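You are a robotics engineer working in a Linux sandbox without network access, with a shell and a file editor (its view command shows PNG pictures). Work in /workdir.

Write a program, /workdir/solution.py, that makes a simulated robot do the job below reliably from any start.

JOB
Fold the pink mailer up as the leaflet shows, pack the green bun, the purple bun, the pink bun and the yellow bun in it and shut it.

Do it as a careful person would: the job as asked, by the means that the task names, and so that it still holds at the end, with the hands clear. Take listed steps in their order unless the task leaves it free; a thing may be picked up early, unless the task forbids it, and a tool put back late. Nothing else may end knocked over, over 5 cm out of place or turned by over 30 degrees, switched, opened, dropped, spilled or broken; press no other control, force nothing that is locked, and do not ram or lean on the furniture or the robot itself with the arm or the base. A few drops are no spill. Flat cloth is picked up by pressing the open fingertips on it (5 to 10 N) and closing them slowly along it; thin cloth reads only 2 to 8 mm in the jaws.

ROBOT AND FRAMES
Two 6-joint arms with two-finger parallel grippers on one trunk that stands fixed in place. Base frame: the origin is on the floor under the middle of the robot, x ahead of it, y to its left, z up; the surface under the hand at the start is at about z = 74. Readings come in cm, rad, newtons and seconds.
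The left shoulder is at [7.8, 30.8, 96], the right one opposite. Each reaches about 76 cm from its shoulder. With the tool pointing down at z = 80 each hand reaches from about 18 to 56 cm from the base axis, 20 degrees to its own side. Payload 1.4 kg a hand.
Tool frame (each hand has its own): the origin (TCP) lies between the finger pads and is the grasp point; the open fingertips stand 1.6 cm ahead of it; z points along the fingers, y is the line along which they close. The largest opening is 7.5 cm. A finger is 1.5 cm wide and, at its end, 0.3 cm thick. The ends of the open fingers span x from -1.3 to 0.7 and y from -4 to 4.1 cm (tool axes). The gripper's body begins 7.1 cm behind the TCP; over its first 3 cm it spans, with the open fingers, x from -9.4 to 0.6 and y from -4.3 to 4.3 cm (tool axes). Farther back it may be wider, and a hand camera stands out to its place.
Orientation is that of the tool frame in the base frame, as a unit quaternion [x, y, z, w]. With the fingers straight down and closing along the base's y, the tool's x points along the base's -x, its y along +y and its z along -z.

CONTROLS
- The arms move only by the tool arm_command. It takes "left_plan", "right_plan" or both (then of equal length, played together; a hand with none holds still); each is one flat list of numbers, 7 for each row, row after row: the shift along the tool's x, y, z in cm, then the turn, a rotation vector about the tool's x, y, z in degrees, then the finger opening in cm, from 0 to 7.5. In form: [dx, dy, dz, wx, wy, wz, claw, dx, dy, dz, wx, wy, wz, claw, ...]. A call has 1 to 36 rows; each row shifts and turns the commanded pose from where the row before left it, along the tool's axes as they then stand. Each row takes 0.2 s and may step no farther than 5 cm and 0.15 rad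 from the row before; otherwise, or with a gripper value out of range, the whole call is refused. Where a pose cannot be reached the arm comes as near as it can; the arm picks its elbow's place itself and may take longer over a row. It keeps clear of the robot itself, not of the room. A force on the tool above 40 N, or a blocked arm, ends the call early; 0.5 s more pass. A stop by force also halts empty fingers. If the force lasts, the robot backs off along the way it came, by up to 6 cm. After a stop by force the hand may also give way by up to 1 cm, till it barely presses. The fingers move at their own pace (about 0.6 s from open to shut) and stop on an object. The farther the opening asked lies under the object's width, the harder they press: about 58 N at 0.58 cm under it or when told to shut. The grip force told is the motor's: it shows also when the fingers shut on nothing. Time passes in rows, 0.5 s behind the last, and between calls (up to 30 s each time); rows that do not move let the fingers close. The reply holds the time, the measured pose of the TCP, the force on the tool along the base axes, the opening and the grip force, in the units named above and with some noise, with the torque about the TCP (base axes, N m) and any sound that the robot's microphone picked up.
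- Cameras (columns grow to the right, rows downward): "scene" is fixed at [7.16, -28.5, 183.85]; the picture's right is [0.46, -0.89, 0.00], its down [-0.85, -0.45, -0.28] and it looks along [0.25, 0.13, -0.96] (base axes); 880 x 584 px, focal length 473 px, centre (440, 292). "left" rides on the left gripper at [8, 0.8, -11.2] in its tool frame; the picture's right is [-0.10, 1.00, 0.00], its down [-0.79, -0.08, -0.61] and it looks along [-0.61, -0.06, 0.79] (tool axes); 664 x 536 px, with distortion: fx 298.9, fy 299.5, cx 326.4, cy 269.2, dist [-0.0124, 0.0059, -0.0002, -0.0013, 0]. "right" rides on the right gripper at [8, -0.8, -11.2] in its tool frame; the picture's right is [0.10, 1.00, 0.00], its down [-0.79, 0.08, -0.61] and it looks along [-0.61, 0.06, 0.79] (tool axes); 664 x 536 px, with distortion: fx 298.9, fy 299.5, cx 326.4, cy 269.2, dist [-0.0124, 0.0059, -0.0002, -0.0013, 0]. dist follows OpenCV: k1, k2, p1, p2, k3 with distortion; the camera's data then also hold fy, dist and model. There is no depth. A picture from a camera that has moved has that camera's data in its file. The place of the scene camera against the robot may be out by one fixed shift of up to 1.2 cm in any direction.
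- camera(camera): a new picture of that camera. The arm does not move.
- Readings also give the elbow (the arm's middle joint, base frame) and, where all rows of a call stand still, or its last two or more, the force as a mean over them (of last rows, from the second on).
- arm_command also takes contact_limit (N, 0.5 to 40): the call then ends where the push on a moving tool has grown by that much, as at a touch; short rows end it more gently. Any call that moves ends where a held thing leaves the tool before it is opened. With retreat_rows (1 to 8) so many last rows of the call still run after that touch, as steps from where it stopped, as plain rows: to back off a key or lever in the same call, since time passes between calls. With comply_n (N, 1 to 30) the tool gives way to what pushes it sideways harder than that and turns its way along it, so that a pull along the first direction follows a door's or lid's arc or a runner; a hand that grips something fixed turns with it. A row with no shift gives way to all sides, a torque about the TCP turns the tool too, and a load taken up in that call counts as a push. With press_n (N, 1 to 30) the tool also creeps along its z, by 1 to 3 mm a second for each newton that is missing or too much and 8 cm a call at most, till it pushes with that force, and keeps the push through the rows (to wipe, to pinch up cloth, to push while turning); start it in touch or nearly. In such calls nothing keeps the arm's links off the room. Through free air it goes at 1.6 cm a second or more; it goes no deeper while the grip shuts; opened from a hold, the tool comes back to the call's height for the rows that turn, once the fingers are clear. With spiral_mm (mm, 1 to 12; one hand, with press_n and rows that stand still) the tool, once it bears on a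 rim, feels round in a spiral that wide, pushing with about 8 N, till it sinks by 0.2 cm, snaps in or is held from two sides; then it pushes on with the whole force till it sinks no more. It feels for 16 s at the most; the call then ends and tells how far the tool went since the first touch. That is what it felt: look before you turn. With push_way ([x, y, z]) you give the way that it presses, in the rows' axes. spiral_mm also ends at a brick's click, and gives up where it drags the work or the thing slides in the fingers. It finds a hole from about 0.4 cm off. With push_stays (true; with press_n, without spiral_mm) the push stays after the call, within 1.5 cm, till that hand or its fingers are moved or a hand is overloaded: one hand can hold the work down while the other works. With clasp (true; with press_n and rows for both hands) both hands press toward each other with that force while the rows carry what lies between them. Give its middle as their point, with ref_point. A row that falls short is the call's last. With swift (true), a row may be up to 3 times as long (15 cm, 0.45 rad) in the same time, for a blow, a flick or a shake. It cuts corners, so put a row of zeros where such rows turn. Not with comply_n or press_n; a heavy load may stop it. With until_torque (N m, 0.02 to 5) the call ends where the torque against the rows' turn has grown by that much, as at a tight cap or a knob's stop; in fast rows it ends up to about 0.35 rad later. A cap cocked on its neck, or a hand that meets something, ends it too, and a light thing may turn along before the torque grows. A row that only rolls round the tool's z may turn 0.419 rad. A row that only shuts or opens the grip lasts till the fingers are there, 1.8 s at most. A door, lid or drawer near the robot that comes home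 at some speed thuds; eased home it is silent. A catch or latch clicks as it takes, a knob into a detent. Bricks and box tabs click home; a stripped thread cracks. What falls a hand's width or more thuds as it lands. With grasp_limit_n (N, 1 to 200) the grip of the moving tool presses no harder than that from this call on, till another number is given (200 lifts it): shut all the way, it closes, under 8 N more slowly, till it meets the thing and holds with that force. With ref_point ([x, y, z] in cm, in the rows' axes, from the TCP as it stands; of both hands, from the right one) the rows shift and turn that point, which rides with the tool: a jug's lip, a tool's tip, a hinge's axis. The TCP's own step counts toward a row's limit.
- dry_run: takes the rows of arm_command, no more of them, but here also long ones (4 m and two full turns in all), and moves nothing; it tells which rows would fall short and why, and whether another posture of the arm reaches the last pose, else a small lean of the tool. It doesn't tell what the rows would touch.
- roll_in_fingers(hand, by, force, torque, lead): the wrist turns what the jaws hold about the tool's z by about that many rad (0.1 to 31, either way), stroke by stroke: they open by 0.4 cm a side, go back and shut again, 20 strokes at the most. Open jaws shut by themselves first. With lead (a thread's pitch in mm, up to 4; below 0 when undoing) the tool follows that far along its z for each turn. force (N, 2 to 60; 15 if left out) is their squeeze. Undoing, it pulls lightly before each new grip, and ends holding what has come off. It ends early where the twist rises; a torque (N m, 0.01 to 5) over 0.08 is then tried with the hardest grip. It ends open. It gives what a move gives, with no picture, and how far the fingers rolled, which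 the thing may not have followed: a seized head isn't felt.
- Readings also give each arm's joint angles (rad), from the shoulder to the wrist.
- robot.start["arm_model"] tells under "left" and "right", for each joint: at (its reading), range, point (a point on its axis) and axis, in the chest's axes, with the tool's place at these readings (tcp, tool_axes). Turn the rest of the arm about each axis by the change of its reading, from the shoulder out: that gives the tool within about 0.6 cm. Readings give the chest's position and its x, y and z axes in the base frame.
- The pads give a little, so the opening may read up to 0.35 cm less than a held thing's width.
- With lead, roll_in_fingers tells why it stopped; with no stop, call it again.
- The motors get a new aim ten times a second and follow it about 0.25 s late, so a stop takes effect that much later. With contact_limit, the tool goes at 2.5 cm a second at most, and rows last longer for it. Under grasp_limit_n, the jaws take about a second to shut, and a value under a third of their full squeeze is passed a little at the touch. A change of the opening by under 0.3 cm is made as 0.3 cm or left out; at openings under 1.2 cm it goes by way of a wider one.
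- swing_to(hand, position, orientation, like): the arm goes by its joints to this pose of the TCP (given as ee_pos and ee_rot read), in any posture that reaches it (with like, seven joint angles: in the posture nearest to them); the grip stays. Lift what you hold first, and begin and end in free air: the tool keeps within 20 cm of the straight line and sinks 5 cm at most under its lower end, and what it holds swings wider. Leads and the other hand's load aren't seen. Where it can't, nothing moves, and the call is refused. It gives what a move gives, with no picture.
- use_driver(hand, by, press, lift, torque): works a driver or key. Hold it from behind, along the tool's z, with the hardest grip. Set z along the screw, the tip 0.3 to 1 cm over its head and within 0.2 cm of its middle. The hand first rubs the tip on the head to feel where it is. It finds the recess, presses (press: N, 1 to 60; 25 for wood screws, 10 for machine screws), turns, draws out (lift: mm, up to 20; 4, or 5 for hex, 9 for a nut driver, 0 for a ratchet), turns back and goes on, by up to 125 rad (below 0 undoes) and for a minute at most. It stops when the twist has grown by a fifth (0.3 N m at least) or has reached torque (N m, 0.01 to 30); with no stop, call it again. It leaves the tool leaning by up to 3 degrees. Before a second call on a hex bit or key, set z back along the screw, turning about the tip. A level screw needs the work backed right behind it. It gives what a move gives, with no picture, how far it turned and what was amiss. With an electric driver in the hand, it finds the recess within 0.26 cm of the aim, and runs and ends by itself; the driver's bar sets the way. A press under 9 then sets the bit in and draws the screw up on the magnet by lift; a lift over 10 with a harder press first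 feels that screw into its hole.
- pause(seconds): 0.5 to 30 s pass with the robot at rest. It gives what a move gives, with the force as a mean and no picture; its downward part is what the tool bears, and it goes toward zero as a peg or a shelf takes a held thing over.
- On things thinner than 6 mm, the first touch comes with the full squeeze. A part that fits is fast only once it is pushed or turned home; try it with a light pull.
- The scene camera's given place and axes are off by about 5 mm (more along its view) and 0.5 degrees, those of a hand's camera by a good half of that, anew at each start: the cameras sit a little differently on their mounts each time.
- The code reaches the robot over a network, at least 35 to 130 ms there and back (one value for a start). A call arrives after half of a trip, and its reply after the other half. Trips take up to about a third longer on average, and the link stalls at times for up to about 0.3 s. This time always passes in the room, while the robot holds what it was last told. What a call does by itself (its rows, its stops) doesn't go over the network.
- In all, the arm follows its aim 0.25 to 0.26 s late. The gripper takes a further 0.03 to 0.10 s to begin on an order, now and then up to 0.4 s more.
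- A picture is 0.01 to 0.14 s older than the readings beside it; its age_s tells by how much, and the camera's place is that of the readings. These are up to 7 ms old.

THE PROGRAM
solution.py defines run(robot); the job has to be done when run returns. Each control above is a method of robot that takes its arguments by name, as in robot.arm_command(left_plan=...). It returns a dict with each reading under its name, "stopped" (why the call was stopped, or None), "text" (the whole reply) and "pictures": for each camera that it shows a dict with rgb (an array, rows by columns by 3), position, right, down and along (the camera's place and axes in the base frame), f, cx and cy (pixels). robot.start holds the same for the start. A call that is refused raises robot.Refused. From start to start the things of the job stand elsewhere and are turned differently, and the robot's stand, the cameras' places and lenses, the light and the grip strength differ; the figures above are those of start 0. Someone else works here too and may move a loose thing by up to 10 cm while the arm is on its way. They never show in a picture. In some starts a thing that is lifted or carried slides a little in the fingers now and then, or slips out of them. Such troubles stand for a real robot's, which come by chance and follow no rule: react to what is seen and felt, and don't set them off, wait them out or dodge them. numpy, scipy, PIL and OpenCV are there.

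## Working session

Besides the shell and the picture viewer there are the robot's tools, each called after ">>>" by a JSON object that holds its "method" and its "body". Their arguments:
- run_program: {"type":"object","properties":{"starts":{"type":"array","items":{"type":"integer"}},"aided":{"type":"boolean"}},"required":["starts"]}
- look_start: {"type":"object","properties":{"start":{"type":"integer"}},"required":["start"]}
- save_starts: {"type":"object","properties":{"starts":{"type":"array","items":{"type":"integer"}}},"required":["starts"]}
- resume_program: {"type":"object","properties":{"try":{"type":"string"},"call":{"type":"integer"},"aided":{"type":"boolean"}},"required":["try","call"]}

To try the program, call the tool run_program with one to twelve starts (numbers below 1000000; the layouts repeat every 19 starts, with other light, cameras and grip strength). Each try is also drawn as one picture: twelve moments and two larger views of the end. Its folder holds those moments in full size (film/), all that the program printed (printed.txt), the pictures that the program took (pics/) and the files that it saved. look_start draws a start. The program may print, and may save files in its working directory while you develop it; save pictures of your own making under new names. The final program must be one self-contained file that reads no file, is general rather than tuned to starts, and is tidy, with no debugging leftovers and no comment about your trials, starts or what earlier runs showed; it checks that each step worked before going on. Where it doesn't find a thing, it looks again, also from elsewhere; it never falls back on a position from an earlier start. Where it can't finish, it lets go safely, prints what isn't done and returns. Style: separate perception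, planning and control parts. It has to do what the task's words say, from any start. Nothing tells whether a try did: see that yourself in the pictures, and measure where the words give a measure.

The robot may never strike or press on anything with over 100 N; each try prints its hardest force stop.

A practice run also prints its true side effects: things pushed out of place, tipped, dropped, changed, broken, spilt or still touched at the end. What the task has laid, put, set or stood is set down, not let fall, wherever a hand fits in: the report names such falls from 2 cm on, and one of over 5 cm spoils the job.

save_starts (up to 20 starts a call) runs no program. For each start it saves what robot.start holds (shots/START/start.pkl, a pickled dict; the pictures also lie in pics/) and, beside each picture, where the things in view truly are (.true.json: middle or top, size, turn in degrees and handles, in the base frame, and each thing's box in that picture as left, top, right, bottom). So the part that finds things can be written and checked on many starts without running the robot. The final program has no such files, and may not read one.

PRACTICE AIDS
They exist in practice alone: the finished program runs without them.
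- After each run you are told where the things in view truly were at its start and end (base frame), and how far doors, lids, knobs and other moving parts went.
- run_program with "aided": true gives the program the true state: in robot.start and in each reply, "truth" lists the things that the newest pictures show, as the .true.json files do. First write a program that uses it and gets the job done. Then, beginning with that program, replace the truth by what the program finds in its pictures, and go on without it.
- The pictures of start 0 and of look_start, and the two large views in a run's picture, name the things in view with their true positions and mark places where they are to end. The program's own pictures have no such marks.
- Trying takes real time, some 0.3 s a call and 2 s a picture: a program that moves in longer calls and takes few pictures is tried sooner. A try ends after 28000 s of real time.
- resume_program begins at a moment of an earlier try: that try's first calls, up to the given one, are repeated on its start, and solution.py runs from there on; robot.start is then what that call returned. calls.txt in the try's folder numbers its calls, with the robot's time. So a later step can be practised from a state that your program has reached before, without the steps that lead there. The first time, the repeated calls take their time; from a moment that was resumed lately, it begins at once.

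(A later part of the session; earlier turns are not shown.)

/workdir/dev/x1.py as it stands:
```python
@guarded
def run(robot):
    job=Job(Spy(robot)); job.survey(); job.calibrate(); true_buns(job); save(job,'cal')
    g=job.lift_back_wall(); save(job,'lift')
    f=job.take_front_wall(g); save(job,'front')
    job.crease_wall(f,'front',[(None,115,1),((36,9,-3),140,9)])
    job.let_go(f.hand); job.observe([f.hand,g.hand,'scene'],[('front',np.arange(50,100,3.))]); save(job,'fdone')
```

```bash
cd /workdir; ls; ls dev dev/src; wc -l dev/src/* dev/x1.py; cat dev/build.sh; nproc; free -g
```

```text
__pycache__
dev
pics
runs
shots
solution.py
start0
dev:
__pycache__
build.sh
cal1.py
cal2.py
cal3.py
cal4.py
devtail.py
e1.py
e10.py
e2.py
e3.py
e4.py
e5.py
e6.py
e7.py
e8.py
e9.py
ex1.py
ex2.py
ex3.py
ex4.py
fit2_011_start10.pkl
fit2_011_start13.pkl
fit_011_start10.pkl
fit_011_start13.pkl
flat.py
fz.py
kin.py
layouts.pkl
mont.py
sol.py
src
util.py
vis.py
x1.py
xlib.py

dev/src:
00_geometry.py
10_arm.py
20_mailer.py
30_vision.py
32_track.py
33_things.py
35_room.py
37_plan.py
40_control.py
60_job.py
  114 dev/src/00_geometry.py
  120 dev/src/10_arm.py
  135 dev/src/20_mailer.py
  175 dev/src/30_vision.py
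  197 dev/src/32_track.py
   50 dev/src/33_things.py
  162 dev/src/35_room.py
  131 dev/src/37_plan.py
  113 dev/src/40_control.py
  265 dev/src/60_job.py
    7 dev/x1.py
 1469 total
#!/bin/bash
# usage: build.sh exp.py  -> dev solution with an experiment tail
cd /workdir/dev; cat src/[0-8]*.py devtail.py $1 > /workdir/solution.py; cat src/[0-8]*.py devtail.py > /workdir/dev/sol.py; python3 -m py_compile /workdir/solution.py
2
               total        used        free      shared  buff/cache   available
Mem:               3           0           3           0           0           3
Swap:              0           0           0
```

```bash
cd /workdir/dev/src; cat 00_geometry* 10_arm* 20_mailer*
```

```text
"""Fold a roll-end mailer, pack four buns in it and shut it (cm, degrees unless said)."""
import itertools

import cv2
import numpy as np
from scipy.ndimage import map_coordinates
from scipy.optimize import least_squares
from scipy.sparse.csgraph import dijkstra
from scipy.spatial import ConvexHull, cKDTree
from scipy.spatial.transform import Rotation

HANDS = ("left", "right")
SIDE = {"left": 1, "right": -1}
OTHER = {"left": "right", "right": "left"}
TABLE = 74.0


class Unfinished(Exception):
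    """The job cannot be brought to its end."""


class Setback(Exception):
    """A move went wrong; its step may be tried again."""


# ======================================================================== geometry

def sind(a):
    return np.sin(np.radians(a))


def cosd(a):
    return np.cos(np.radians(a))


def unit(v):
    v = np.asarray(v, float)
    return v / np.linalg.norm(v)


def shift(x, y, z):
    m = np.eye(4)
    m[:3, 3] = x, y, z
    return m


def spin(axis, rad):
    """Turn about the x (0), y (1) or z (2) axis."""
    m = np.eye(4)
    j, k = (axis + 1) % 3, (axis + 2) % 3
    m[j, j] = m[k, k] = np.cos(rad)
    m[k, j] = np.sin(rad)
    m[j, k] = -m[k, j]
    return m


def turn(axis, degrees):
    return spin("xyz".index(axis), np.radians(degrees))


def twist(x):
    """Pose from a shift and a rotation vector in degrees."""
    m = shift(*x[:3])
    m[:3, :3] = cv2.Rodrigues(np.radians(np.asarray(x[3:6], float)))[0]
    return m


def untwist(m):
    return np.r_[m[:3, 3], Rotation.from_matrix(m[:3, :3]).as_rotvec(degrees=True)]


def inverse(m):
    out = np.eye(4)
    out[:3, :3] = m[:3, :3].T
    out[:3, 3] = -m[:3, :3].T @ m[:3, 3]
    return out


def apply(m, points):
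    return np.asarray(points, float) @ m[:3, :3].T + m[:3, 3]


def aim(z, x):
    """Orientation with its z along z and its x as near to x as can be."""
    z = unit(z)
    x = unit(np.asarray(x, float) - z * np.dot(x, z))
    m = np.eye(4)
    m[:3, :3] = np.stack([x, np.cross(z, x), z], 1)
    return m


def place(point, attitude, spot=(0, 0, 0)):
    """Tool pose that brings the tool's own point `spot` to `point`."""
    return shift(*point) @ attitude @ shift(*(-np.asarray(spot, float)))


def blend(a, b, s):
    m = a @ twist(np.r_[0, 0, 0, untwist(inverse(a) @ b)[3:] * s])
    m[:3, 3] = a[:3, 3] * (1 - s) + b[:3, 3] * s
    return m


def block(xs, ys, zs):
    return np.array([(x, y, z) for x in xs for y in ys for z in zs], float)


def on_table(x, y, yaw):
    return shift(x, y, TABLE) @ turn("z", yaw)


def yaw_of(m):
    return np.degrees(np.arctan2(m[1, 0], m[0, 0]))


# ======================================================================== model of the arm

JOINT_LOW = np.array([-2.583, -1.536, 0.035, -1.536, 0.035, -2.059])
JOINT_HIGH = np.array([3.019, 2.059, 3.054, 1.536, 3.107, 2.059])
WRIST_TO_TCP = (4.4, 0.0, 16.63)
TIP = 1.6


def arm_foot(hand):
    return shift(6, 30 * SIDE[hand], 96)


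def arm_frames(hand, q):
    """Frames of the six joints and of the tool."""
    s = SIDE[hand]
    frames = [arm_foot(hand) @ spin(2, -s * q[0])]
    for offset, axis, angle in (((2, 0, 0), 1, q[1]), ((0, 0, 26.4), 1, q[2]), ((-6, 0, 24.5), 1, q[3]),
                                ((0, 0, 7.4), 0, s * (np.pi / 2 - q[4])), ((0, 0, 0), 2, -s * q[5])):
        frames.append(frames[-1] @ shift(*offset) @ spin(axis, angle))
    return frames + [frames[-1] @ shift(*WRIST_TO_TCP)]


def arm_joints(hand, pose):
    """Joint angles for a tool pose, or None if it is too far."""
    s = SIDE[hand]
    wrist = pose[:3, 3] - pose[:3, :3] @ WRIST_TO_TCP - arm_foot(hand)[:3, 3]
    heading = np.arctan2(wrist[1], wrist[0])
    local = spin(2, -heading)[:3, :3] @ pose[:3, :3]
    pitch = np.arctan2(local[0, 2], local[2, 2]) % (2 * np.pi)
    swing = -np.arcsin(np.clip(local[1, 2], -1, 1))
    rest = (spin(1, pitch) @ spin(0, swing))[:3, :3].T @ local
    out = np.hypot(wrist[0], wrist[1]) - 2 - 7.4 * np.sin(pitch)
    up = wrist[2] - 7.4 * np.cos(pitch)
    upper, fore, crank = 26.4, np.hypot(6, 24.5), np.arctan2(6, 24.5)
    cosine = (out * out + up * up - upper ** 2 - fore ** 2) / (2 * upper * fore)
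    if abs(cosine) > 1:
        return None
    bend = np.arccos(cosine)
    lift = np.arctan2(out, up) - np.arctan2(fore * np.sin(bend), upper + fore * np.cos(bend))
    return np.array([-s * heading, lift, bend + crank, pitch - lift - bend - crank,
                     np.pi / 2 - s * swing, -s * np.arctan2(rest[1, 0], rest[0, 0])])


def wrist_load(hand, q):
    """Torque (N m) of the hand's weight on the two tilting joints of the wrist."""
    f = arm_frames(hand, q)
    centre = apply(f[5], (0, 0, 6))
    return np.array([np.cross(centre - f[i][:3, 3], (0, 0, -0.11)) @ axis
                     for i, axis in ((3, f[3][:3, 1]), (4, -SIDE[hand] * f[4][:3, 0]))])


class Calibration:
    """Relates the pose that an arm reads to the pose that its tool and camera truly have.

    Unknowns: six joint offsets, the arm's foot (6), the camera's mount (6), the wrist's sag (2).
    """
    MEAN = np.r_[np.zeros(18), 0.5, 0.5]
    SPREAD = np.r_[0.3, 0.6, 0.6, 4, 3, 3, 2, 1, 1, 0.3, 0.7, 0.3, 0.35, 0.35, 0.35, 0.25, 0.25, 0.25, 0.2, 0.2]

    def __init__(self, hand, mount):
        self.hand = hand
        self.nominal_mount = mount
        self.x = self.MEAN.copy()
        self.views = []
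        self.fingertips = None

    def _joint_error(self, q, x):
        error = x[:6].copy()
        error[3:5] += x[18:20] * wrist_load(self.hand, q)
        return np.radians(error)

    def _foot(self, x):
        foot = arm_foot(self.hand)
        return foot @ twist(x[6:12]) @ inverse(foot)

    def mount(self, x=None):
        x = self.x if x is None else x
        return shift(*x[12:15]) @ self.nominal_mount @ twist(np.r_[0, 0, 0, x[15:18]])

    def _tool(self, q, x):
        return self._foot(x) @ arm_frames(self.hand, q + self._joint_error(q, x))[-1]

    def frames(self, q):
        """The true frames of the joints and the tool at these readings."""
        return self._foot(self.x) @ np.array(arm_frames(self.hand, q + self._joint_error(q, self.x)))

    def true(self, read):
        q = arm_joints(self.hand, read)
        return read if q is None else self._tool(q, self.x)

    def joints_for(self, pose):
        """The joint readings at which the tool truly has this pose."""
        q = arm_joints(self.hand, inverse(self._foot(self.x)) @ pose)
        return None if q is None else q - self._joint_error(q - np.radians(self.x[:6]), self.x)

    def read_for(self, pose):
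        q = self.joints_for(pose)
        return pose if q is None else arm_frames(self.hand, q)[-1]

    def add(self, read, camera, covariance):
        """Take in a camera pose found in a picture, with its covariance in the camera's axes."""
        floor = np.diag([0.04, 0.04, 0.04, 0.08, 0.08, 0.08]) ** 2
        weight = np.linalg.cholesky(np.linalg.inv(covariance + floor)).T
        self.views.append((arm_joints(self.hand, read), inverse(camera), weight))
        self.solve()

    def solve(self):
        def residual(x):
            mount = self.mount(x)
            parts = [w @ untwist(found @ self._tool(q, x) @ mount) for q, found, w in self.views]
            if self.fingertips is not None:
                tips, seen = self.fingertips
                local = apply(inverse(mount), tips)
                parts.append((local[:, :2] / local[:, 2:] - seen).ravel() / 0.003)
            return np.concatenate(parts + [(x - self.MEAN) / self.SPREAD])

        self.x = least_squares(residual, self.x, loss="soft_l1", f_scale=2.0, x_scale=self.SPREAD,
                               ftol=1e-4, max_nfev=20).x


# ======================================================================== model of the mailer
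# The mailer's frame: origin on the table under the base's middle, x toward the lid, y to the left.

CARD = 0.3
HALF_DEPTH = 5.15
HALF_LENGTH = 12.84
WALL = 6.28
HALF_OUTLINE = np.array([
    (27.05, 0), (27.05, 9.23), (26.86, 10.0), (26.42, 10.63), (25.76, 11.06), (25.01, 11.25), (21.41, 11.25),
    (21.41, 11.75), (20.74, 11.76), (18.85, 17.1), (15.9, 17.1), (14.19, 15.87), (12.77, 14.44), (11.97, 13.07),
    (11.69, 11.8), (11.44, 11.8), (11.44, 12.55), (11.23, 12.55), (11.08, 14.77), (9.64, 17.25), (5.88, 17.25),
    (5.48, 16.87), (5.47, 12.55), (5.28, 12.55), (5.3, 19.19), (4.88, 19.19), (4.88, 19.82), (4.58, 25.94),
    (1.06, 25.94), (0.85, 26.2), (-0.85, 26.2), (-1.06, 25.94), (-4.58, 25.94), (-4.88, 19.82), (-4.88, 19.19),
    (-5.3, 19.19), (-5.28, 12.55), (-5.47, 12.55), (-5.48, 16.87), (-5.88, 17.25), (-9.64, 17.25),
    (-11.08, 14.77), (-11.23, 12.55), (-11.42, 12.55), (-11.42, 1.09), (-10.95, 0.99), (-10.65, 0.76),
    (-10.43, 0.45), (-10.33, 0)])
OUTLINE = np.vstack([HALF_OUTLINE, HALF_OUTLINE[-2:0:-1] * (1, -1)])
SLOTS = [np.array([(-1.08, 11.98), (1.08, 11.98), (1.08, 12.42), (-1.08, 12.42)]) * (1, s) for s in (1, -1)]


class FlatBlank:
    """Signed distance (below 0 inside) to the outline of the flat blank."""
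    DOTS, ORIGIN = 20, np.array([30.0, 40.0])

    def __init__(self):
        solid = np.zeros((80 * self.DOTS, 80 * self.DOTS), np.uint8)
        for polygon, value in [(OUTLINE, 1)] + [(slot, 0) for slot in SLOTS]:
            corners = np.round((polygon + self.ORIGIN)[:, ::-1] * self.DOTS * 16).astype(np.int32)
            cv2.fillPoly(solid, [corners], value, shift=4)
        inside, outside = (cv2.distanceTransform(m, cv2.DIST_L2, cv2.DIST_MASK_PRECISE) for m in (solid, 1 - solid))
        self.field = np.where(solid, 1 - inside, outside) / self.DOTS

    def distance(self, points):
        cells = (np.asarray(points)[..., :2] + self.ORIGIN) * self.DOTS
        return map_coordinates(self.field, [cells[..., 0], cells[..., 1]], order=1, mode="nearest")


BLANK = FlatBlank()


def _panels():
    """Each panel's outline, and its hinge: parent, the way it lies out when flat, how far out its crease is."""
    def whole(half):
        return np.vstack([half, np.array(half)[::-1] * (1, -1)])

    rim = HALF_OUTLINE
    shapes = {"base": whole([(5.15, HALF_LENGTH), (-5.15, HALF_LENGTH)]),
              "front": whole([(-5.15, 12.5), (-11.42, 12.5), *rim[-5:-1]]),
              "back": whole([(11.43, 12.5), (5.15, 12.5)]),
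              "lid": whole([(21.41, 11.7), (11.43, 11.7)]),
              "tuck": whole(rim[1:7])}
    hinges = {"front": ("base", (-1, 0), HALF_DEPTH), "back": ("base", (1, 0), HALF_DEPTH),
              "lid": ("back", (1, 0), 11.43), "tuck": ("lid", (1, 0), 21.41)}
    for side, s in SIDE.items():
        for name, parent, far, shape in (
                ("front ear", "front", 12.5, rim[17:23] * (-1, 1)), ("back ear", "back", 12.5, rim[17:23]),
                ("wing", "lid", 11.7, rim[8:15]),
                ("outer", "base", HALF_LENGTH, [(5.3, HALF_LENGTH), (5.3, 19.14), (-5.3, 19.14), (-5.3, HALF_LENGTH)]),
                ("top", side + " outer", 19.14, [(4.88, 19.14), (4.88, 19.8), (-4.88, 19.8), (-4.88, 19.14)]),
                ("inner", side + " top", 19.8, rim[26:34])):
            shapes[side + " " + name] = np.array(shape) * (1, s)
            hinges[side + " " + name] = (parent, (0, s), far)
    return shapes, hinges


SHAPES, HINGES = _panels()


def along_rim(polygon, spacing):
    """Evenly spread points on a polygon's sides, with the direction of the side at each."""
    points, ways = [], []
    for a, b in zip(polygon, np.roll(polygon, -1, axis=0)):
        count = max(1, int(round(np.linalg.norm(b - a) / spacing)))
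        points += [a + (b - a) * (i + 0.5) / count for i in range(count)]
        ways += [unit(b - a)] * count
    return np.array(points), np.array(ways)


def _dots(polygon):
    low, high = polygon.min(0), polygon.max(0)
    grid = [(x, y) for x in np.arange(low[0] + 0.6, high[0], 1.2) for y in np.arange(low[1] + 0.6, high[1], 1.2)
            if cv2.pointPolygonTest(polygon.astype(np.float32), (x, y), False) > 0]
    flat = np.vstack([polygon, along_rim(polygon, 0.7)[0], np.reshape(grid, (-1, 2))])
    return np.c_[flat, np.full(len(flat), CARD / 2)]


DOTS = {name: _dots(polygon) for name, polygon in SHAPES.items()}


def crease(name, angle):
    """How a panel is moved against its parent when it is folded by this angle."""
    _, (x, y), far = HINGES[name]
    centre = np.array([x * far, y * far, CARD / 2])
    m = spin(0, np.radians(y * angle)) if y else spin(1, np.radians(-x * angle))
    m[:3, 3] = centre - m[:3, :3] @ centre
    return m


def lineage(name):
    """A panel and all those by which it hangs on the base."""
    return [name] + (lineage(HINGES[name][0]) if name in HINGES else [])


class Mailer:
    """Where the mailer stands and how far each crease is folded."""

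    def __init__(self, pose, angles=None):
        self.pose = pose
        self.angles = dict(dict.fromkeys(HINGES, 0.0), **(angles or {}))
        self._frames = {"base": pose}

    def folded(self, changes):
        return Mailer(self.pose, dict(self.angles, **changes))

    def moved(self, pose):
        return Mailer(pose, self.angles)

    def frame(self, name):
        """Takes a panel's points from the flat blank to the base frame."""
        if name not in self._frames:
            self._frames[name] = self.frame(HINGES[name][0]) @ crease(name, self.angles[name])
        return self._frames[name]

    def frames(self):
        return np.array([self.frame(name) for name in SHAPES])

    def dots(self, without=()):
        """Points all over the card."""
        return np.vstack([apply(self.frame(name), DOTS[name]) for name in SHAPES if name not in without])


BUN, BUN_HEIGHT = 4.8, 4.0
BUN_DOTS = block(np.linspace(-BUN / 2, BUN / 2, 5), np.linspace(-BUN / 2, BUN / 2, 5), np.linspace(0.3, BUN_HEIGHT, 4))
```

```bash
cd /workdir/dev/src; cat 30_vision* 32_track* 33_things*
```

```text
# ======================================================================== perception

class View:
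    """A picture with its lens, its pose and its colours as log ratios, which shade leaves alone."""

    def __init__(self, name, picture):
        self.name = name
        self.rgb = np.asarray(picture["rgb"])[..., :3]
        self.size = self.rgb.shape[:2]
        self.f = float(picture["f"])
        self.lens = np.array([[self.f, 0, picture["cx"]], [0, picture.get("fy", self.f), picture["cy"]], [0, 0, 1.0]])
        self.dist = np.array(picture.get("dist", np.zeros(5)), float)
        u, _, v = np.linalg.svd(np.stack([picture["right"], picture["down"], picture["along"]], 1))
        self.told = shift(*picture["position"])
        self.told[:3, :3] = u @ v
        self.pose = self.told
        logs = np.log(cv2.GaussianBlur(self.rgb.astype(np.float32), (0, 0), 0.8) + 6)
        self.red, self.blue, self.light = logs[..., 0] - logs[..., 1], logs[..., 2] - logs[..., 1], logs.mean(2)
        self.read = self.pink = self.wood = self.dull = self.paper = None

    def rays(self, pixels):
        flat = cv2.undistortPoints(np.asarray(pixels, float).reshape(-1, 1, 2), self.lens, self.dist)[:, 0]
        return np.c_[flat, np.ones(len(flat))]

    def project(self, points, pose=None):
        """Pixels and depths of points given in the base frame."""
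        local = apply(inverse(self.pose if pose is None else pose), points)
        depth = np.maximum(local[..., 2], 1e-3)
        x, y = np.clip(local[..., 0] / depth, -3, 3), np.clip(local[..., 1] / depth, -3, 3)
        k1, k2, p1, p2, k3 = self.dist
        r2 = x * x + y * y
        gain = 1 + r2 * (k1 + r2 * (k2 + r2 * k3))
        x, y = x * gain + 2 * p1 * x * y + p2 * (r2 + 2 * x * x), y * gain + p1 * (r2 + 2 * y * y) + 2 * p2 * x * y
        return np.stack([self.lens[0, 0] * x + self.lens[0, 2], self.lens[1, 1] * y + self.lens[1, 2]], -1), local[..., 2]

    def holds(self, pixels, border=4):
        return ((pixels > border) & (pixels < np.array(self.size[::-1]) - 1 - border)).all(-1)

    def card_colour(self):
        """The card's colour in this picture, or None if there is next to none of it."""
        pink = (self.red > 0.16) & (self.red < 0.6) & (self.blue > -0.19) & (self.light > np.log(70))
        if pink.sum() < 1500:
            return None
        return [float(np.median(layer[pink])) for layer in (self.red, self.blue, self.light)]

    def classify(self, card):
        """Mark card, table top and the dull grey of the robot, given the card's colour."""
        red, blue, light = self.red - card[0], self.blue - card[1], self.light - card[2]
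        pink = np.exp(-(np.maximum(np.maximum(-red, red - 0.15), 0) / 0.13) ** 4 - (blue / 0.17) ** 4)
        self.pink = (pink * np.clip((light + 1.2) / 0.3, 0, 1)).astype(np.float32)
        self.wood = ((blue < -0.22) & (red > -0.25)).astype(np.float32)
        self.dull = ((red < -0.15) & (blue > -0.22) & (light < -0.45)).astype(np.float32)
        self.paper = ((red < -0.17) & (blue > -0.22) & (light > -0.1)).astype(np.float32)

    def card_mask(self):
        colour = self.card_colour()
        if colour is None:
            return np.zeros(self.size, np.uint8)
        mask = (np.hypot(self.red - colour[0], self.blue - colour[1]) < 0.14) & (self.light > colour[2] - 0.75)
        return cv2.morphologyEx(mask.astype(np.uint8), cv2.MORPH_OPEN, np.ones((3, 3)))


def sample(layer, pixels):
    return map_coordinates(layer, [pixels[..., 1], pixels[..., 0]], order=1, mode="nearest")


def meet_level(camera, rays, height):
    """Where rays of a camera meet a level plane, and their depths."""
    way = rays @ camera[:3, :3].T
    depth = (height - camera[2, 3]) / np.minimum(way[:, 2], -0.05)
    return camera[:3, 3] + way * depth[:, None], depth


def card_border(view):
    """Points on the border of the card's pink face, but for where the grey hand hides it."""
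    colour, mask = view.card_colour(), view.card_mask()
    _, labels, stats, _ = cv2.connectedComponentsWithStats(mask)
    mask = np.isin(labels, 1 + np.flatnonzero(stats[1:, cv2.CC_STAT_AREA] > 1000)).astype(np.uint8)
    rims = [c[:, 0] for c in cv2.findContours(mask, cv2.RETR_LIST, cv2.CHAIN_APPROX_NONE)[0] if len(c) > 12]
    if not rims:
        return np.zeros((0, 2))
    points = np.vstack(rims).astype(float)
    points = points[view.holds(points)]
    down, across = np.gradient(cv2.GaussianBlur(mask.astype(np.float32), (0, 0), 1.5))
    outward = -np.c_[sample(across, points), sample(down, points)]
    outward /= np.linalg.norm(outward, axis=1)[:, None] + 1e-9
    steps = np.arange(-3, 3.01, 0.25)
    bright = cv2.GaussianBlur(view.rgb[..., 0].astype(np.float32) + view.rgb[..., 2], (0, 0), 0.7)
    profile = sample(bright, points[:, None] + steps[:, None] * outward[:, None])
    fall = np.maximum(profile[:, :-2] - profile[:, 2:], 0) ** 3 + 1e-6
    points = points + outward * ((fall * steps[1:-1]).sum(1) / fall.sum(1))[:, None]
    beyond = points + 5 * outward
    grey = (sample(view.red, beyond) < colour[0] - 0.15) & (sample(view.light, beyond) < colour[2] - 0.45)
    return points[~grey & (profile[:, 2] > 1.15 * profile[:, -3])]


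def search_blank(views):
    """Rough place of the flat blank from one or more pictures, and the share of it that is seen."""
    cell = 0.5
    xs, ys = np.arange(-15, 100, cell), np.arange(-85, 85, cell)
    ground = np.stack(np.meshgrid(xs, ys, [TABLE + CARD], indexing="ij"), -1)[:, :, 0]
    votes = np.zeros(ground.shape[:2], np.float32)
    for view in views:
        colour = view.card_colour()
        if colour is not None:
            wood = (view.blue < colour[1] - 0.2) & (view.red > 0.08)
            pixels, depth = view.project(ground)
            votes += sample(view.card_mask().astype(np.float32) - wood, pixels) * (view.holds(pixels) & (depth > 1))
    reach = np.arange(-32, 32.01, cell)
    patch = np.stack(np.meshgrid(reach, reach, [0], indexing="ij"), -1)[:, :, 0]
    best = (0.0, None)
    for yaw in range(-90, 91, 2):
        distance = BLANK.distance(apply(turn("z", -yaw), patch))
        stencil = ((distance < 0) * 1.0 - ((distance > 0) & (distance < 3))).astype(np.float32)
        score = cv2.matchTemplate(np.clip(votes, -1, 1), stencil, cv2.TM_CCORR) / np.abs(stencil).sum()
        i, j = np.unravel_index(score.argmax(), score.shape)
        if score[i, j] > best[0]:
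            best = (float(score[i, j]), on_table(xs[i] + 32, ys[j] + 32, yaw))
    return best[1], best[0]


def fit_camera_to_blank(view, blank, rough):
    """The camera pose that puts the card's border on the flat blank's outline.

    Returns the pose, its covariance and the share of the border that fits.
    """
    border = card_border(view)
    if len(border) < 150:
        return view.pose, None, 0.0
    rays = view.rays(border[::max(1, len(border) // 700)])
    first = inverse(blank) @ view.pose

    def miss(camera):
        points, depth = meet_level(camera, rays, CARD)
        return BLANK.distance(points) * view.f / depth

    def refine(camera):
        x = np.zeros(6)
        for scale, stiffness in ((8, 4), (3, 1.5), (1.2, 0.3), (0.6, 0.1)):
            fit = least_squares(lambda y: np.r_[miss(camera @ twist(y)), y * stiffness], x, loss="cauchy",
                                f_scale=scale, ftol=1e-4, max_nfev=25)
            x = fit.x
        camera = camera @ twist(x)
        return float(np.mean(np.abs(miss(camera)) < 1.0)), camera, fit.jac

    guesses = [first]
    if rough:
        steps = np.arange(-8, 8.1, 2)
        tried = [first @ twist((0, 0, 0, a, b, c)) for a in steps for b in steps for c in steps[1:-1:2]]
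        tried.sort(key=lambda camera: np.minimum(np.abs(miss(camera)), 12).mean())
        guesses += tried[:4]
    share, camera, slope = max((refine(g) for g in guesses), key=lambda found: found[0])
    return blank @ camera, 4.0 * np.linalg.inv(slope.T @ slope + 1e-6 * np.eye(6)), share


FINGERTIPS = np.array([(0.66, -3.86, TIP), (0.66, 3.86, TIP)])


def find_fingertips(views, mount):
    """Image-plane places of the ends of both open fingers, seen against the card or the table."""
    coloured = np.max([cv2.GaussianBlur(v.rgb[..., 0].astype(np.float32), (0, 0), 0.6) / np.exp(v.card_colour()[2])
                       for v in views], axis=0)
    found = []
    for u, v in np.round(views[0].project(FINGERTIPS, mount)[0]).astype(int):
        patch = cv2.resize(coloured[v - 25:v + 30, u - 30:u + 30], None, fx=4, fy=4, interpolation=cv2.INTER_LINEAR)
        dark = patch < np.percentile(patch, 3) + 0.5 * (np.percentile(patch, 60) - np.percentile(patch, 3))
        _, labels, stats, _ = cv2.connectedComponentsWithStats(dark.astype(np.uint8))
        rows, columns = np.nonzero(labels == 1 + stats[1:, cv2.CC_STAT_AREA].argmax())
        if rows.min() < 8 or rows.max() < patch.shape[0] - 2:
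            return None
        end = rows < rows.min() + 12
        found.append((u - 30 + (columns[end].mean() - 1.5) / 4, v - 25 + (rows.min() - 2) / 4))
    return views[0].rays(found)[:, :2]


def _rims():
    """Points on the rims of all panels: panel, point, outward way, the panel beyond it or -1 at a cut edge."""
    names, rows = list(SHAPES), []
    for index, polygon in enumerate(SHAPES.values()):
        turning = np.sign(cv2.contourArea(polygon.astype(np.float32), oriented=True))
        for point, way in zip(*along_rim(polygon, 0.6)):
            out = turning * np.array([way[1], -way[0]])
            beyond = [i for i, name in enumerate(names) if i != index and
                      cv2.pointPolygonTest(SHAPES[name].astype(np.float32), tuple(point + 0.14 * out), False) > 0]
            rows.append((index, *point, *out, beyond[0] if beyond else -1))
    rows = np.array(rows)
    return rows[:, 0].astype(int), rows[:, 1:3], rows[:, 3:5], rows[:, 5].astype(int)


RIM_PANEL, RIM_POINT, RIM_OUT, RIM_BEYOND = _rims()
FACES = [ConvexHull(polygon).equations for polygon in SHAPES.values()]


class Outline:
    """The edges of the modelled mailer that a camera should see, and how they look in its picture."""

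    def __init__(self, view, mailer, only=None):
        self.view = view
        frames, eye = mailer.frames(), view.pose[:3, 3]
        eyes = np.einsum("kji,kj->ki", frames[:, :3, :3], eye - frames[:, :3, 3])
        above = eyes[:, 2] > CARD / 2
        cut = RIM_BEYOND < 0
        toward = eyes[RIM_PANEL] - np.c_[RIM_POINT, np.full(len(cut), CARD / 2)]
        side_shows = cut & (np.einsum("ij,ij->i", toward[:, :2], RIM_OUT) > 0.3 * np.linalg.norm(toward, axis=1))
        wanted = np.ones(len(cut), bool) if only is None else np.isin(RIM_PANEL, [list(SHAPES).index(n) for n in only])
        near = np.flatnonzero(wanted & (cut | (above[RIM_PANEL] != above[RIM_BEYOND])))
        far = np.flatnonzero(wanted & side_shows)
        rim, is_far = np.r_[near, far], np.r_[np.zeros(len(near), bool), np.ones(len(far), bool)]
        self.panel = RIM_PANEL[rim]
        up = np.where(above[self.panel] != is_far, 1.0, -1.0)
        self.flat = np.c_[RIM_POINT[rim], CARD / 2 * (1 + up)]
        out = np.c_[RIM_OUT[rim], np.zeros(len(rim))]
        points = self.points(frames)
        self.pixels, depth = view.project(points)
        way = view.project(self.points(frames, np.cross(out, (0, 0, 0.05))))[0] - self.pixels
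        self.length = np.minimum(np.linalg.norm(way, axis=1) / 0.05 * depth / view.f, 1.0)
        self.normal = way[:, ::-1] * (1, -1) / (np.linalg.norm(way, axis=1)[:, None] + 1e-9)
        darker = np.where(side_shows[rim, None], np.outer(-up, (0, 0, 1)), out)
        darker = view.project(self.points(frames, 0.05 * darker))[0] - self.pixels
        self.normal *= np.sign(np.einsum("ij,ij->i", darker, self.normal))[:, None]
        self.scale = view.f / np.maximum(depth, 1)
        keep = view.holds(self.pixels, 6) & (depth > 4) & (self.length > 0.25) & ~self._hidden(frames, eyes, points)
        on_card = self._crossings(frames, eyes, points + 0.15 * up[:, None] * frames[self.panel, :3, 2])[0]
        keep &= ~is_far | on_card.any(0)
        for name in ("panel", "flat", "pixels", "normal", "length", "scale"):
            setattr(self, name, getattr(self, name)[keep])

    def points(self, frames, offset=0.0):
        return np.einsum("nij,nj->ni", frames[self.panel, :3, :3], self.flat + offset) + frames[self.panel, :3, 3]

    def _crossings(self, frames, eyes, points):
        """For each panel and point: does the line of sight meet the panel, and how far before the point."""
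        meets, before = [], []
        for frame, eye, face in zip(frames, eyes, FACES):
            way = apply(inverse(frame), points) - eye
            share = (CARD / 2 - eye[2]) / np.where(np.abs(way[:, 2]) < 1e-6, 1e-6, way[:, 2])
            hit = eye[:2] + way[:, :2] * share[:, None]
            meets.append(((hit @ face[:, :2].T + face[:, 2]).max(1) < 0) & (share > 0))
            before.append((1 - share) * np.linalg.norm(way, axis=1))
        return np.array(meets) & (np.arange(len(frames))[:, None] != self.panel), np.array(before)

    def _hidden(self, frames, eyes, points):
        meets, before = self._crossings(frames, eyes, points)
        return (meets & (before > 0.35)).any(0)

    def strengths(self, reach):
        """Offsets along each edge's normal (pixels), and how much each looks like the card's border."""
        steps = np.arange(-reach - 3, reach + 8.1, 1.0)
        pixels = self.pixels[:, None] + steps[:, None] * self.normal[:, None]
        light, pink, dull = (sample(layer, pixels) for layer in (self.view.light, self.view.pink, self.view.dull))

        def at(layer, offset):
            return layer[:, 3 + offset:layer.shape[1] - 8 + offset]

        fall = at(light, -1) - at(light, 1)
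        change = np.maximum(fall, -0.5 * fall) + 0.12 * (at(pink, -1) - at(pink, 1))
        change = np.where(self.view.holds(at(pixels, 0), 2), change, 0)
        padded = np.pad(change, ((0, 0), (1, 1)), mode="edge")
        peak = (change >= padded[:, :-2]) & (change >= padded[:, 2:])
        bend = np.minimum(padded[:, :-2] - 2 * change + padded[:, 2:], -1e-6)
        offsets = at(steps[None], 0) + np.clip(0.5 * (padded[:, :-2] - padded[:, 2:]) / bend, -0.5, 0.5)
        robot = np.minimum(at(dull, 4), at(dull, 8))
        return offsets, peak * np.clip((change - 0.04) / 0.16, 0, 1) * at(pink, -3) * (1 - robot)

    def covered(self):
        """Edge points before which there is neither card nor table."""
        inside = self.pixels - 3 * self.normal
        return sample(self.view.pink, inside) + sample(self.view.wood, inside) < 0.3

    def support(self, slack=0.12):
        """How well the picture bears out each edge point, from 0 to 1."""
        spread = np.hypot(0.9, slack * self.scale)[:, None]
        offsets, strength = self.strengths(int(2.5 * spread.max(initial=1)) + 1)
        return (strength * np.exp(-0.5 * (offsets / spread) ** 2)).max(1, initial=0)


def silhouette_score(views, mailer):
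    """Card less table inside the mailer's silhouette, in square cm."""
    score = 0.0
    corners = [apply(mailer.frame(name), np.c_[polygon, np.full(len(polygon), CARD / 2)]) for name, polygon in SHAPES.items()]
    for view in views:
        pixels, depth = view.project(np.vstack(corners))
        mask = np.zeros(view.votes.shape, np.uint8)
        for polygon in np.split(np.round((pixels - 1.5) * 4).astype(np.int32), np.cumsum([len(c) for c in corners[:-1]])):
            cv2.fillPoly(mask, [polygon], 1, shift=4)
        score += float((view.votes * mask).sum()) * (4 * np.linalg.norm(view.pose[:3, 3] - view.centre) / view.f) ** 2
    return score


def search_mailer(views, mailer):
    """The place on the table, within a hand's width or two, at which the silhouette fits best."""
    for view in views:
        view.votes = cv2.resize(view.pink - view.wood, None, fx=0.25, fy=0.25, interpolation=cv2.INTER_AREA)
        view.centre = mailer.pose[:3, 3]
    for step in (6, 4, 3, 2, 1.2, 0.7, 0.4):
        tried = [mailer.moved(mailer.pose @ shift(step * i, step * j, 0) @ turn("z", 2.5 * step * k))
                 for i in (0, -1, 1) for j in (0, -1, 1) for k in (0, -1, 1)]
        mailer = max(tried, key=lambda m: silhouette_score(views, m))
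    return mailer


def scan_crease(views, mailer, name, angles):
    """The angle of one crease that the pictures bear out best, and the length of edge (cm) that speaks for it."""
    carried = [n for n in SHAPES if name in lineage(n)]
    scores = []
    for angle in angles:
        outlines = [Outline(view, mailer.folded({name: angle}), carried) for view in views]
        scores.append(sum(0.6 * ((o.support(0.18) - 0.3) * o.length)[~o.covered()].sum() for o in outlines))
    return float(angles[int(np.argmax(scores))]), max(scores)


class Fit:
    """The mailer's model pulled onto the edges in some pictures.

    Unknowns: the mailer's place on the table, its creases, and a small error of each camera's pose.
    """
    CAMERA_SPREAD = np.array([0.12, 0.12, 0.12, 0.3, 0.3, 0.3])

    def __init__(self, views, mailer, spreads, place_spread=(0.7, 0.7, 2.0), reaches=(0.9, 0.6, 0.35, 0.2, 0.12, 0.1)):
        self.views, self.first, self.names = views, mailer, list(spreads)
        self.told = [view.pose for view in views]
        spread = np.concatenate([place_spread, list(spreads.values())] + [self.CAMERA_SPREAD] * len(views))
        x = np.zeros(len(spread))
        for reach in reaches:
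            slope, miss = self._linearise(x, spread, reach)
            normal = slope.T @ slope + np.eye(len(x))
            x = x + spread * np.linalg.solve(normal, slope.T @ miss - x / spread)
        self.mailer, cameras = self._model(x)
        doubt = spread * np.sqrt(np.diag(np.linalg.inv(normal)))
        self.place_doubt, self.doubt = doubt[:3], dict(zip(self.names, doubt[3:]))
        self.camera_errors = x[3 + len(self.names):].reshape(-1, 6)
        support, panels = [], []
        for view, camera, told in zip(views, cameras, self.told):
            view.pose = camera
            outline = Outline(view, self.mailer)
            support.append(outline.support()[~outline.covered()])
            panels.append(outline.panel[~outline.covered()])
            view.pose = told
        self.cameras, self.support, self.panels = cameras, np.concatenate(support), np.concatenate(panels)

    def share(self, names=SHAPES):
        """The share of these panels' visible edges that was found, and the length of those edges (cm)."""
        chosen = self.support[np.isin(self.panels, [list(SHAPES).index(n) for n in names])]
        return (float(chosen.mean()) if len(chosen) else 0.0), 0.6 * len(chosen)

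    def _model(self, x):
        angles = {name: self.first.angles[name] + change for name, change in zip(self.names, x[3:])}
        mailer = self.first.folded(angles).moved(self.first.pose @ shift(x[0], x[1], 0) @ turn("z", x[2]))
        return mailer, [told @ twist(e) for told, e in zip(self.told, x[3 + len(self.names):].reshape(-1, 6))]

    def _linearise(self, x, spread, reach):
        mailer, cameras = self._model(x)
        nudged = [self._model(x + 0.01 * spread * e) for e in np.eye(len(x))]
        nudged = [(m.frames(), c) for m, c in nudged]
        slopes, misses = [], []
        for i, view in enumerate(self.views):
            view.pose = cameras[i]
            outline = Outline(view, mailer)
            view.pose = self.told[i]
            width = np.hypot(1.0, reach * outline.scale)[:, None]
            offsets, strength = outline.strengths(int(min(2.5 * width.max(initial=1), 45)) + 1)
            weights = strength * np.exp(-0.5 * (offsets / width) ** 2)
            total = weights.sum(1) + 1e-9
            miss = (weights * offsets).sum(1) / total
            scatter = (weights * (offsets - miss[:, None]) ** 2).sum(1) / total
            trust = np.sqrt(outline.length * total / (total + 0.3) / (1 + (0.08 * outline.scale) ** 2 + 2 * scatter)) / 1.5
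            moved = np.array([view.project(outline.points(frames), c[i])[0] - outline.pixels for frames, c in nudged])
            slopes.append(np.einsum("knj,nj->nk", moved, outline.normal) / 0.01 * trust[:, None])
            misses.append(miss * trust)
        return np.vstack(slopes), np.concatenate(misses)


LEAFLET_WIDTH, LEAFLET_HEIGHT, LEAFLET_LEAN = 42.0, 30.6, 29.5


def leaflet_points(flat):
    """Points (across, up) of the leaning leaflet, from the middle of its foot."""
    return apply(turn("y", LEAFLET_LEAN), np.c_[np.zeros(len(flat)), flat])


def find_leaflet(views):
    """Where the middle of the leaflet's foot stands: its white margin is to be brighter than what is round it."""
    corners = np.array([(-1, 0), (1, 0), (1, 2), (-1, 2)]) * (LEAFLET_WIDTH / 2, LEAFLET_HEIGHT / 2)
    rim, ways = along_rim(corners, 2.5)
    out = ways[:, ::-1] * (1, -1)
    best, steps = np.array([66.0, 0.0, 0.0]), [np.arange(-n, n + 1) for n in (9, 17, 4)]
    for size in (2.0, 0.8, 0.3):
        grid = best + np.stack(np.meshgrid(*steps), -1).reshape(-1, 3) * (size, size, 2.5 * size)
        poses = np.array([on_table(*g) for g in grid])
        score = np.zeros(len(grid))
        for view in views:
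            paper = cv2.morphologyEx(view.paper, cv2.MORPH_CLOSE, np.ones((7, 7)))
            seen = []
            for sign in (-1, 1):
                points = np.einsum("kij,nj->kni", poses[:, :3, :3], leaflet_points(rim + sign * size * out))
                pixels, depth = view.project(points + poses[:, None, :3, 3])
                seen.append((sample(paper, pixels), sample(view.wood, pixels), view.holds(pixels) & (depth > 5)))
            (inner, bare, known), (outer, table, known_too) = seen
            score += ((inner * (1 - outer) * (1 + table) - bare) * known * known_too).sum(1)
        best, steps = grid[score.argmax()], [np.arange(-3, 4)] * 3
    return on_table(*best), float(score.max())


def leaflet_dots(pose):
    """Points all over the leaflet and its prop."""
    across = np.linspace(-LEAFLET_WIDTH / 2, LEAFLET_WIDTH / 2, 25)
    face = leaflet_points(np.array([(y, h) for y in across for h in np.linspace(0.3, LEAFLET_HEIGHT, 18)]))
    ends = [(x, y, z) for y in across[[0, -1]] for x in np.arange(2, 17, 2) for z in np.arange(0.3, 1.7 * x, 2) if z < 18]
    return apply(pose, np.vstack([face, ends]))


def find_table_edge(views):
    """The least x at which the table top is seen."""
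    xs, ys = np.arange(6, 40, 0.5), np.arange(-55, 55, 1.0)
    ground = np.stack(np.meshgrid(xs, ys, [TABLE], indexing="ij"), -1)[:, :, 0]
    most = np.zeros(len(xs))
    for view in views:
        pixels, depth = view.project(ground)
        most = np.maximum(most, ((sample(view.wood, pixels) > 0.5) & view.holds(pixels) & (depth > 5)).sum(1))
    return float(xs[np.argmax(most > 12)])
```

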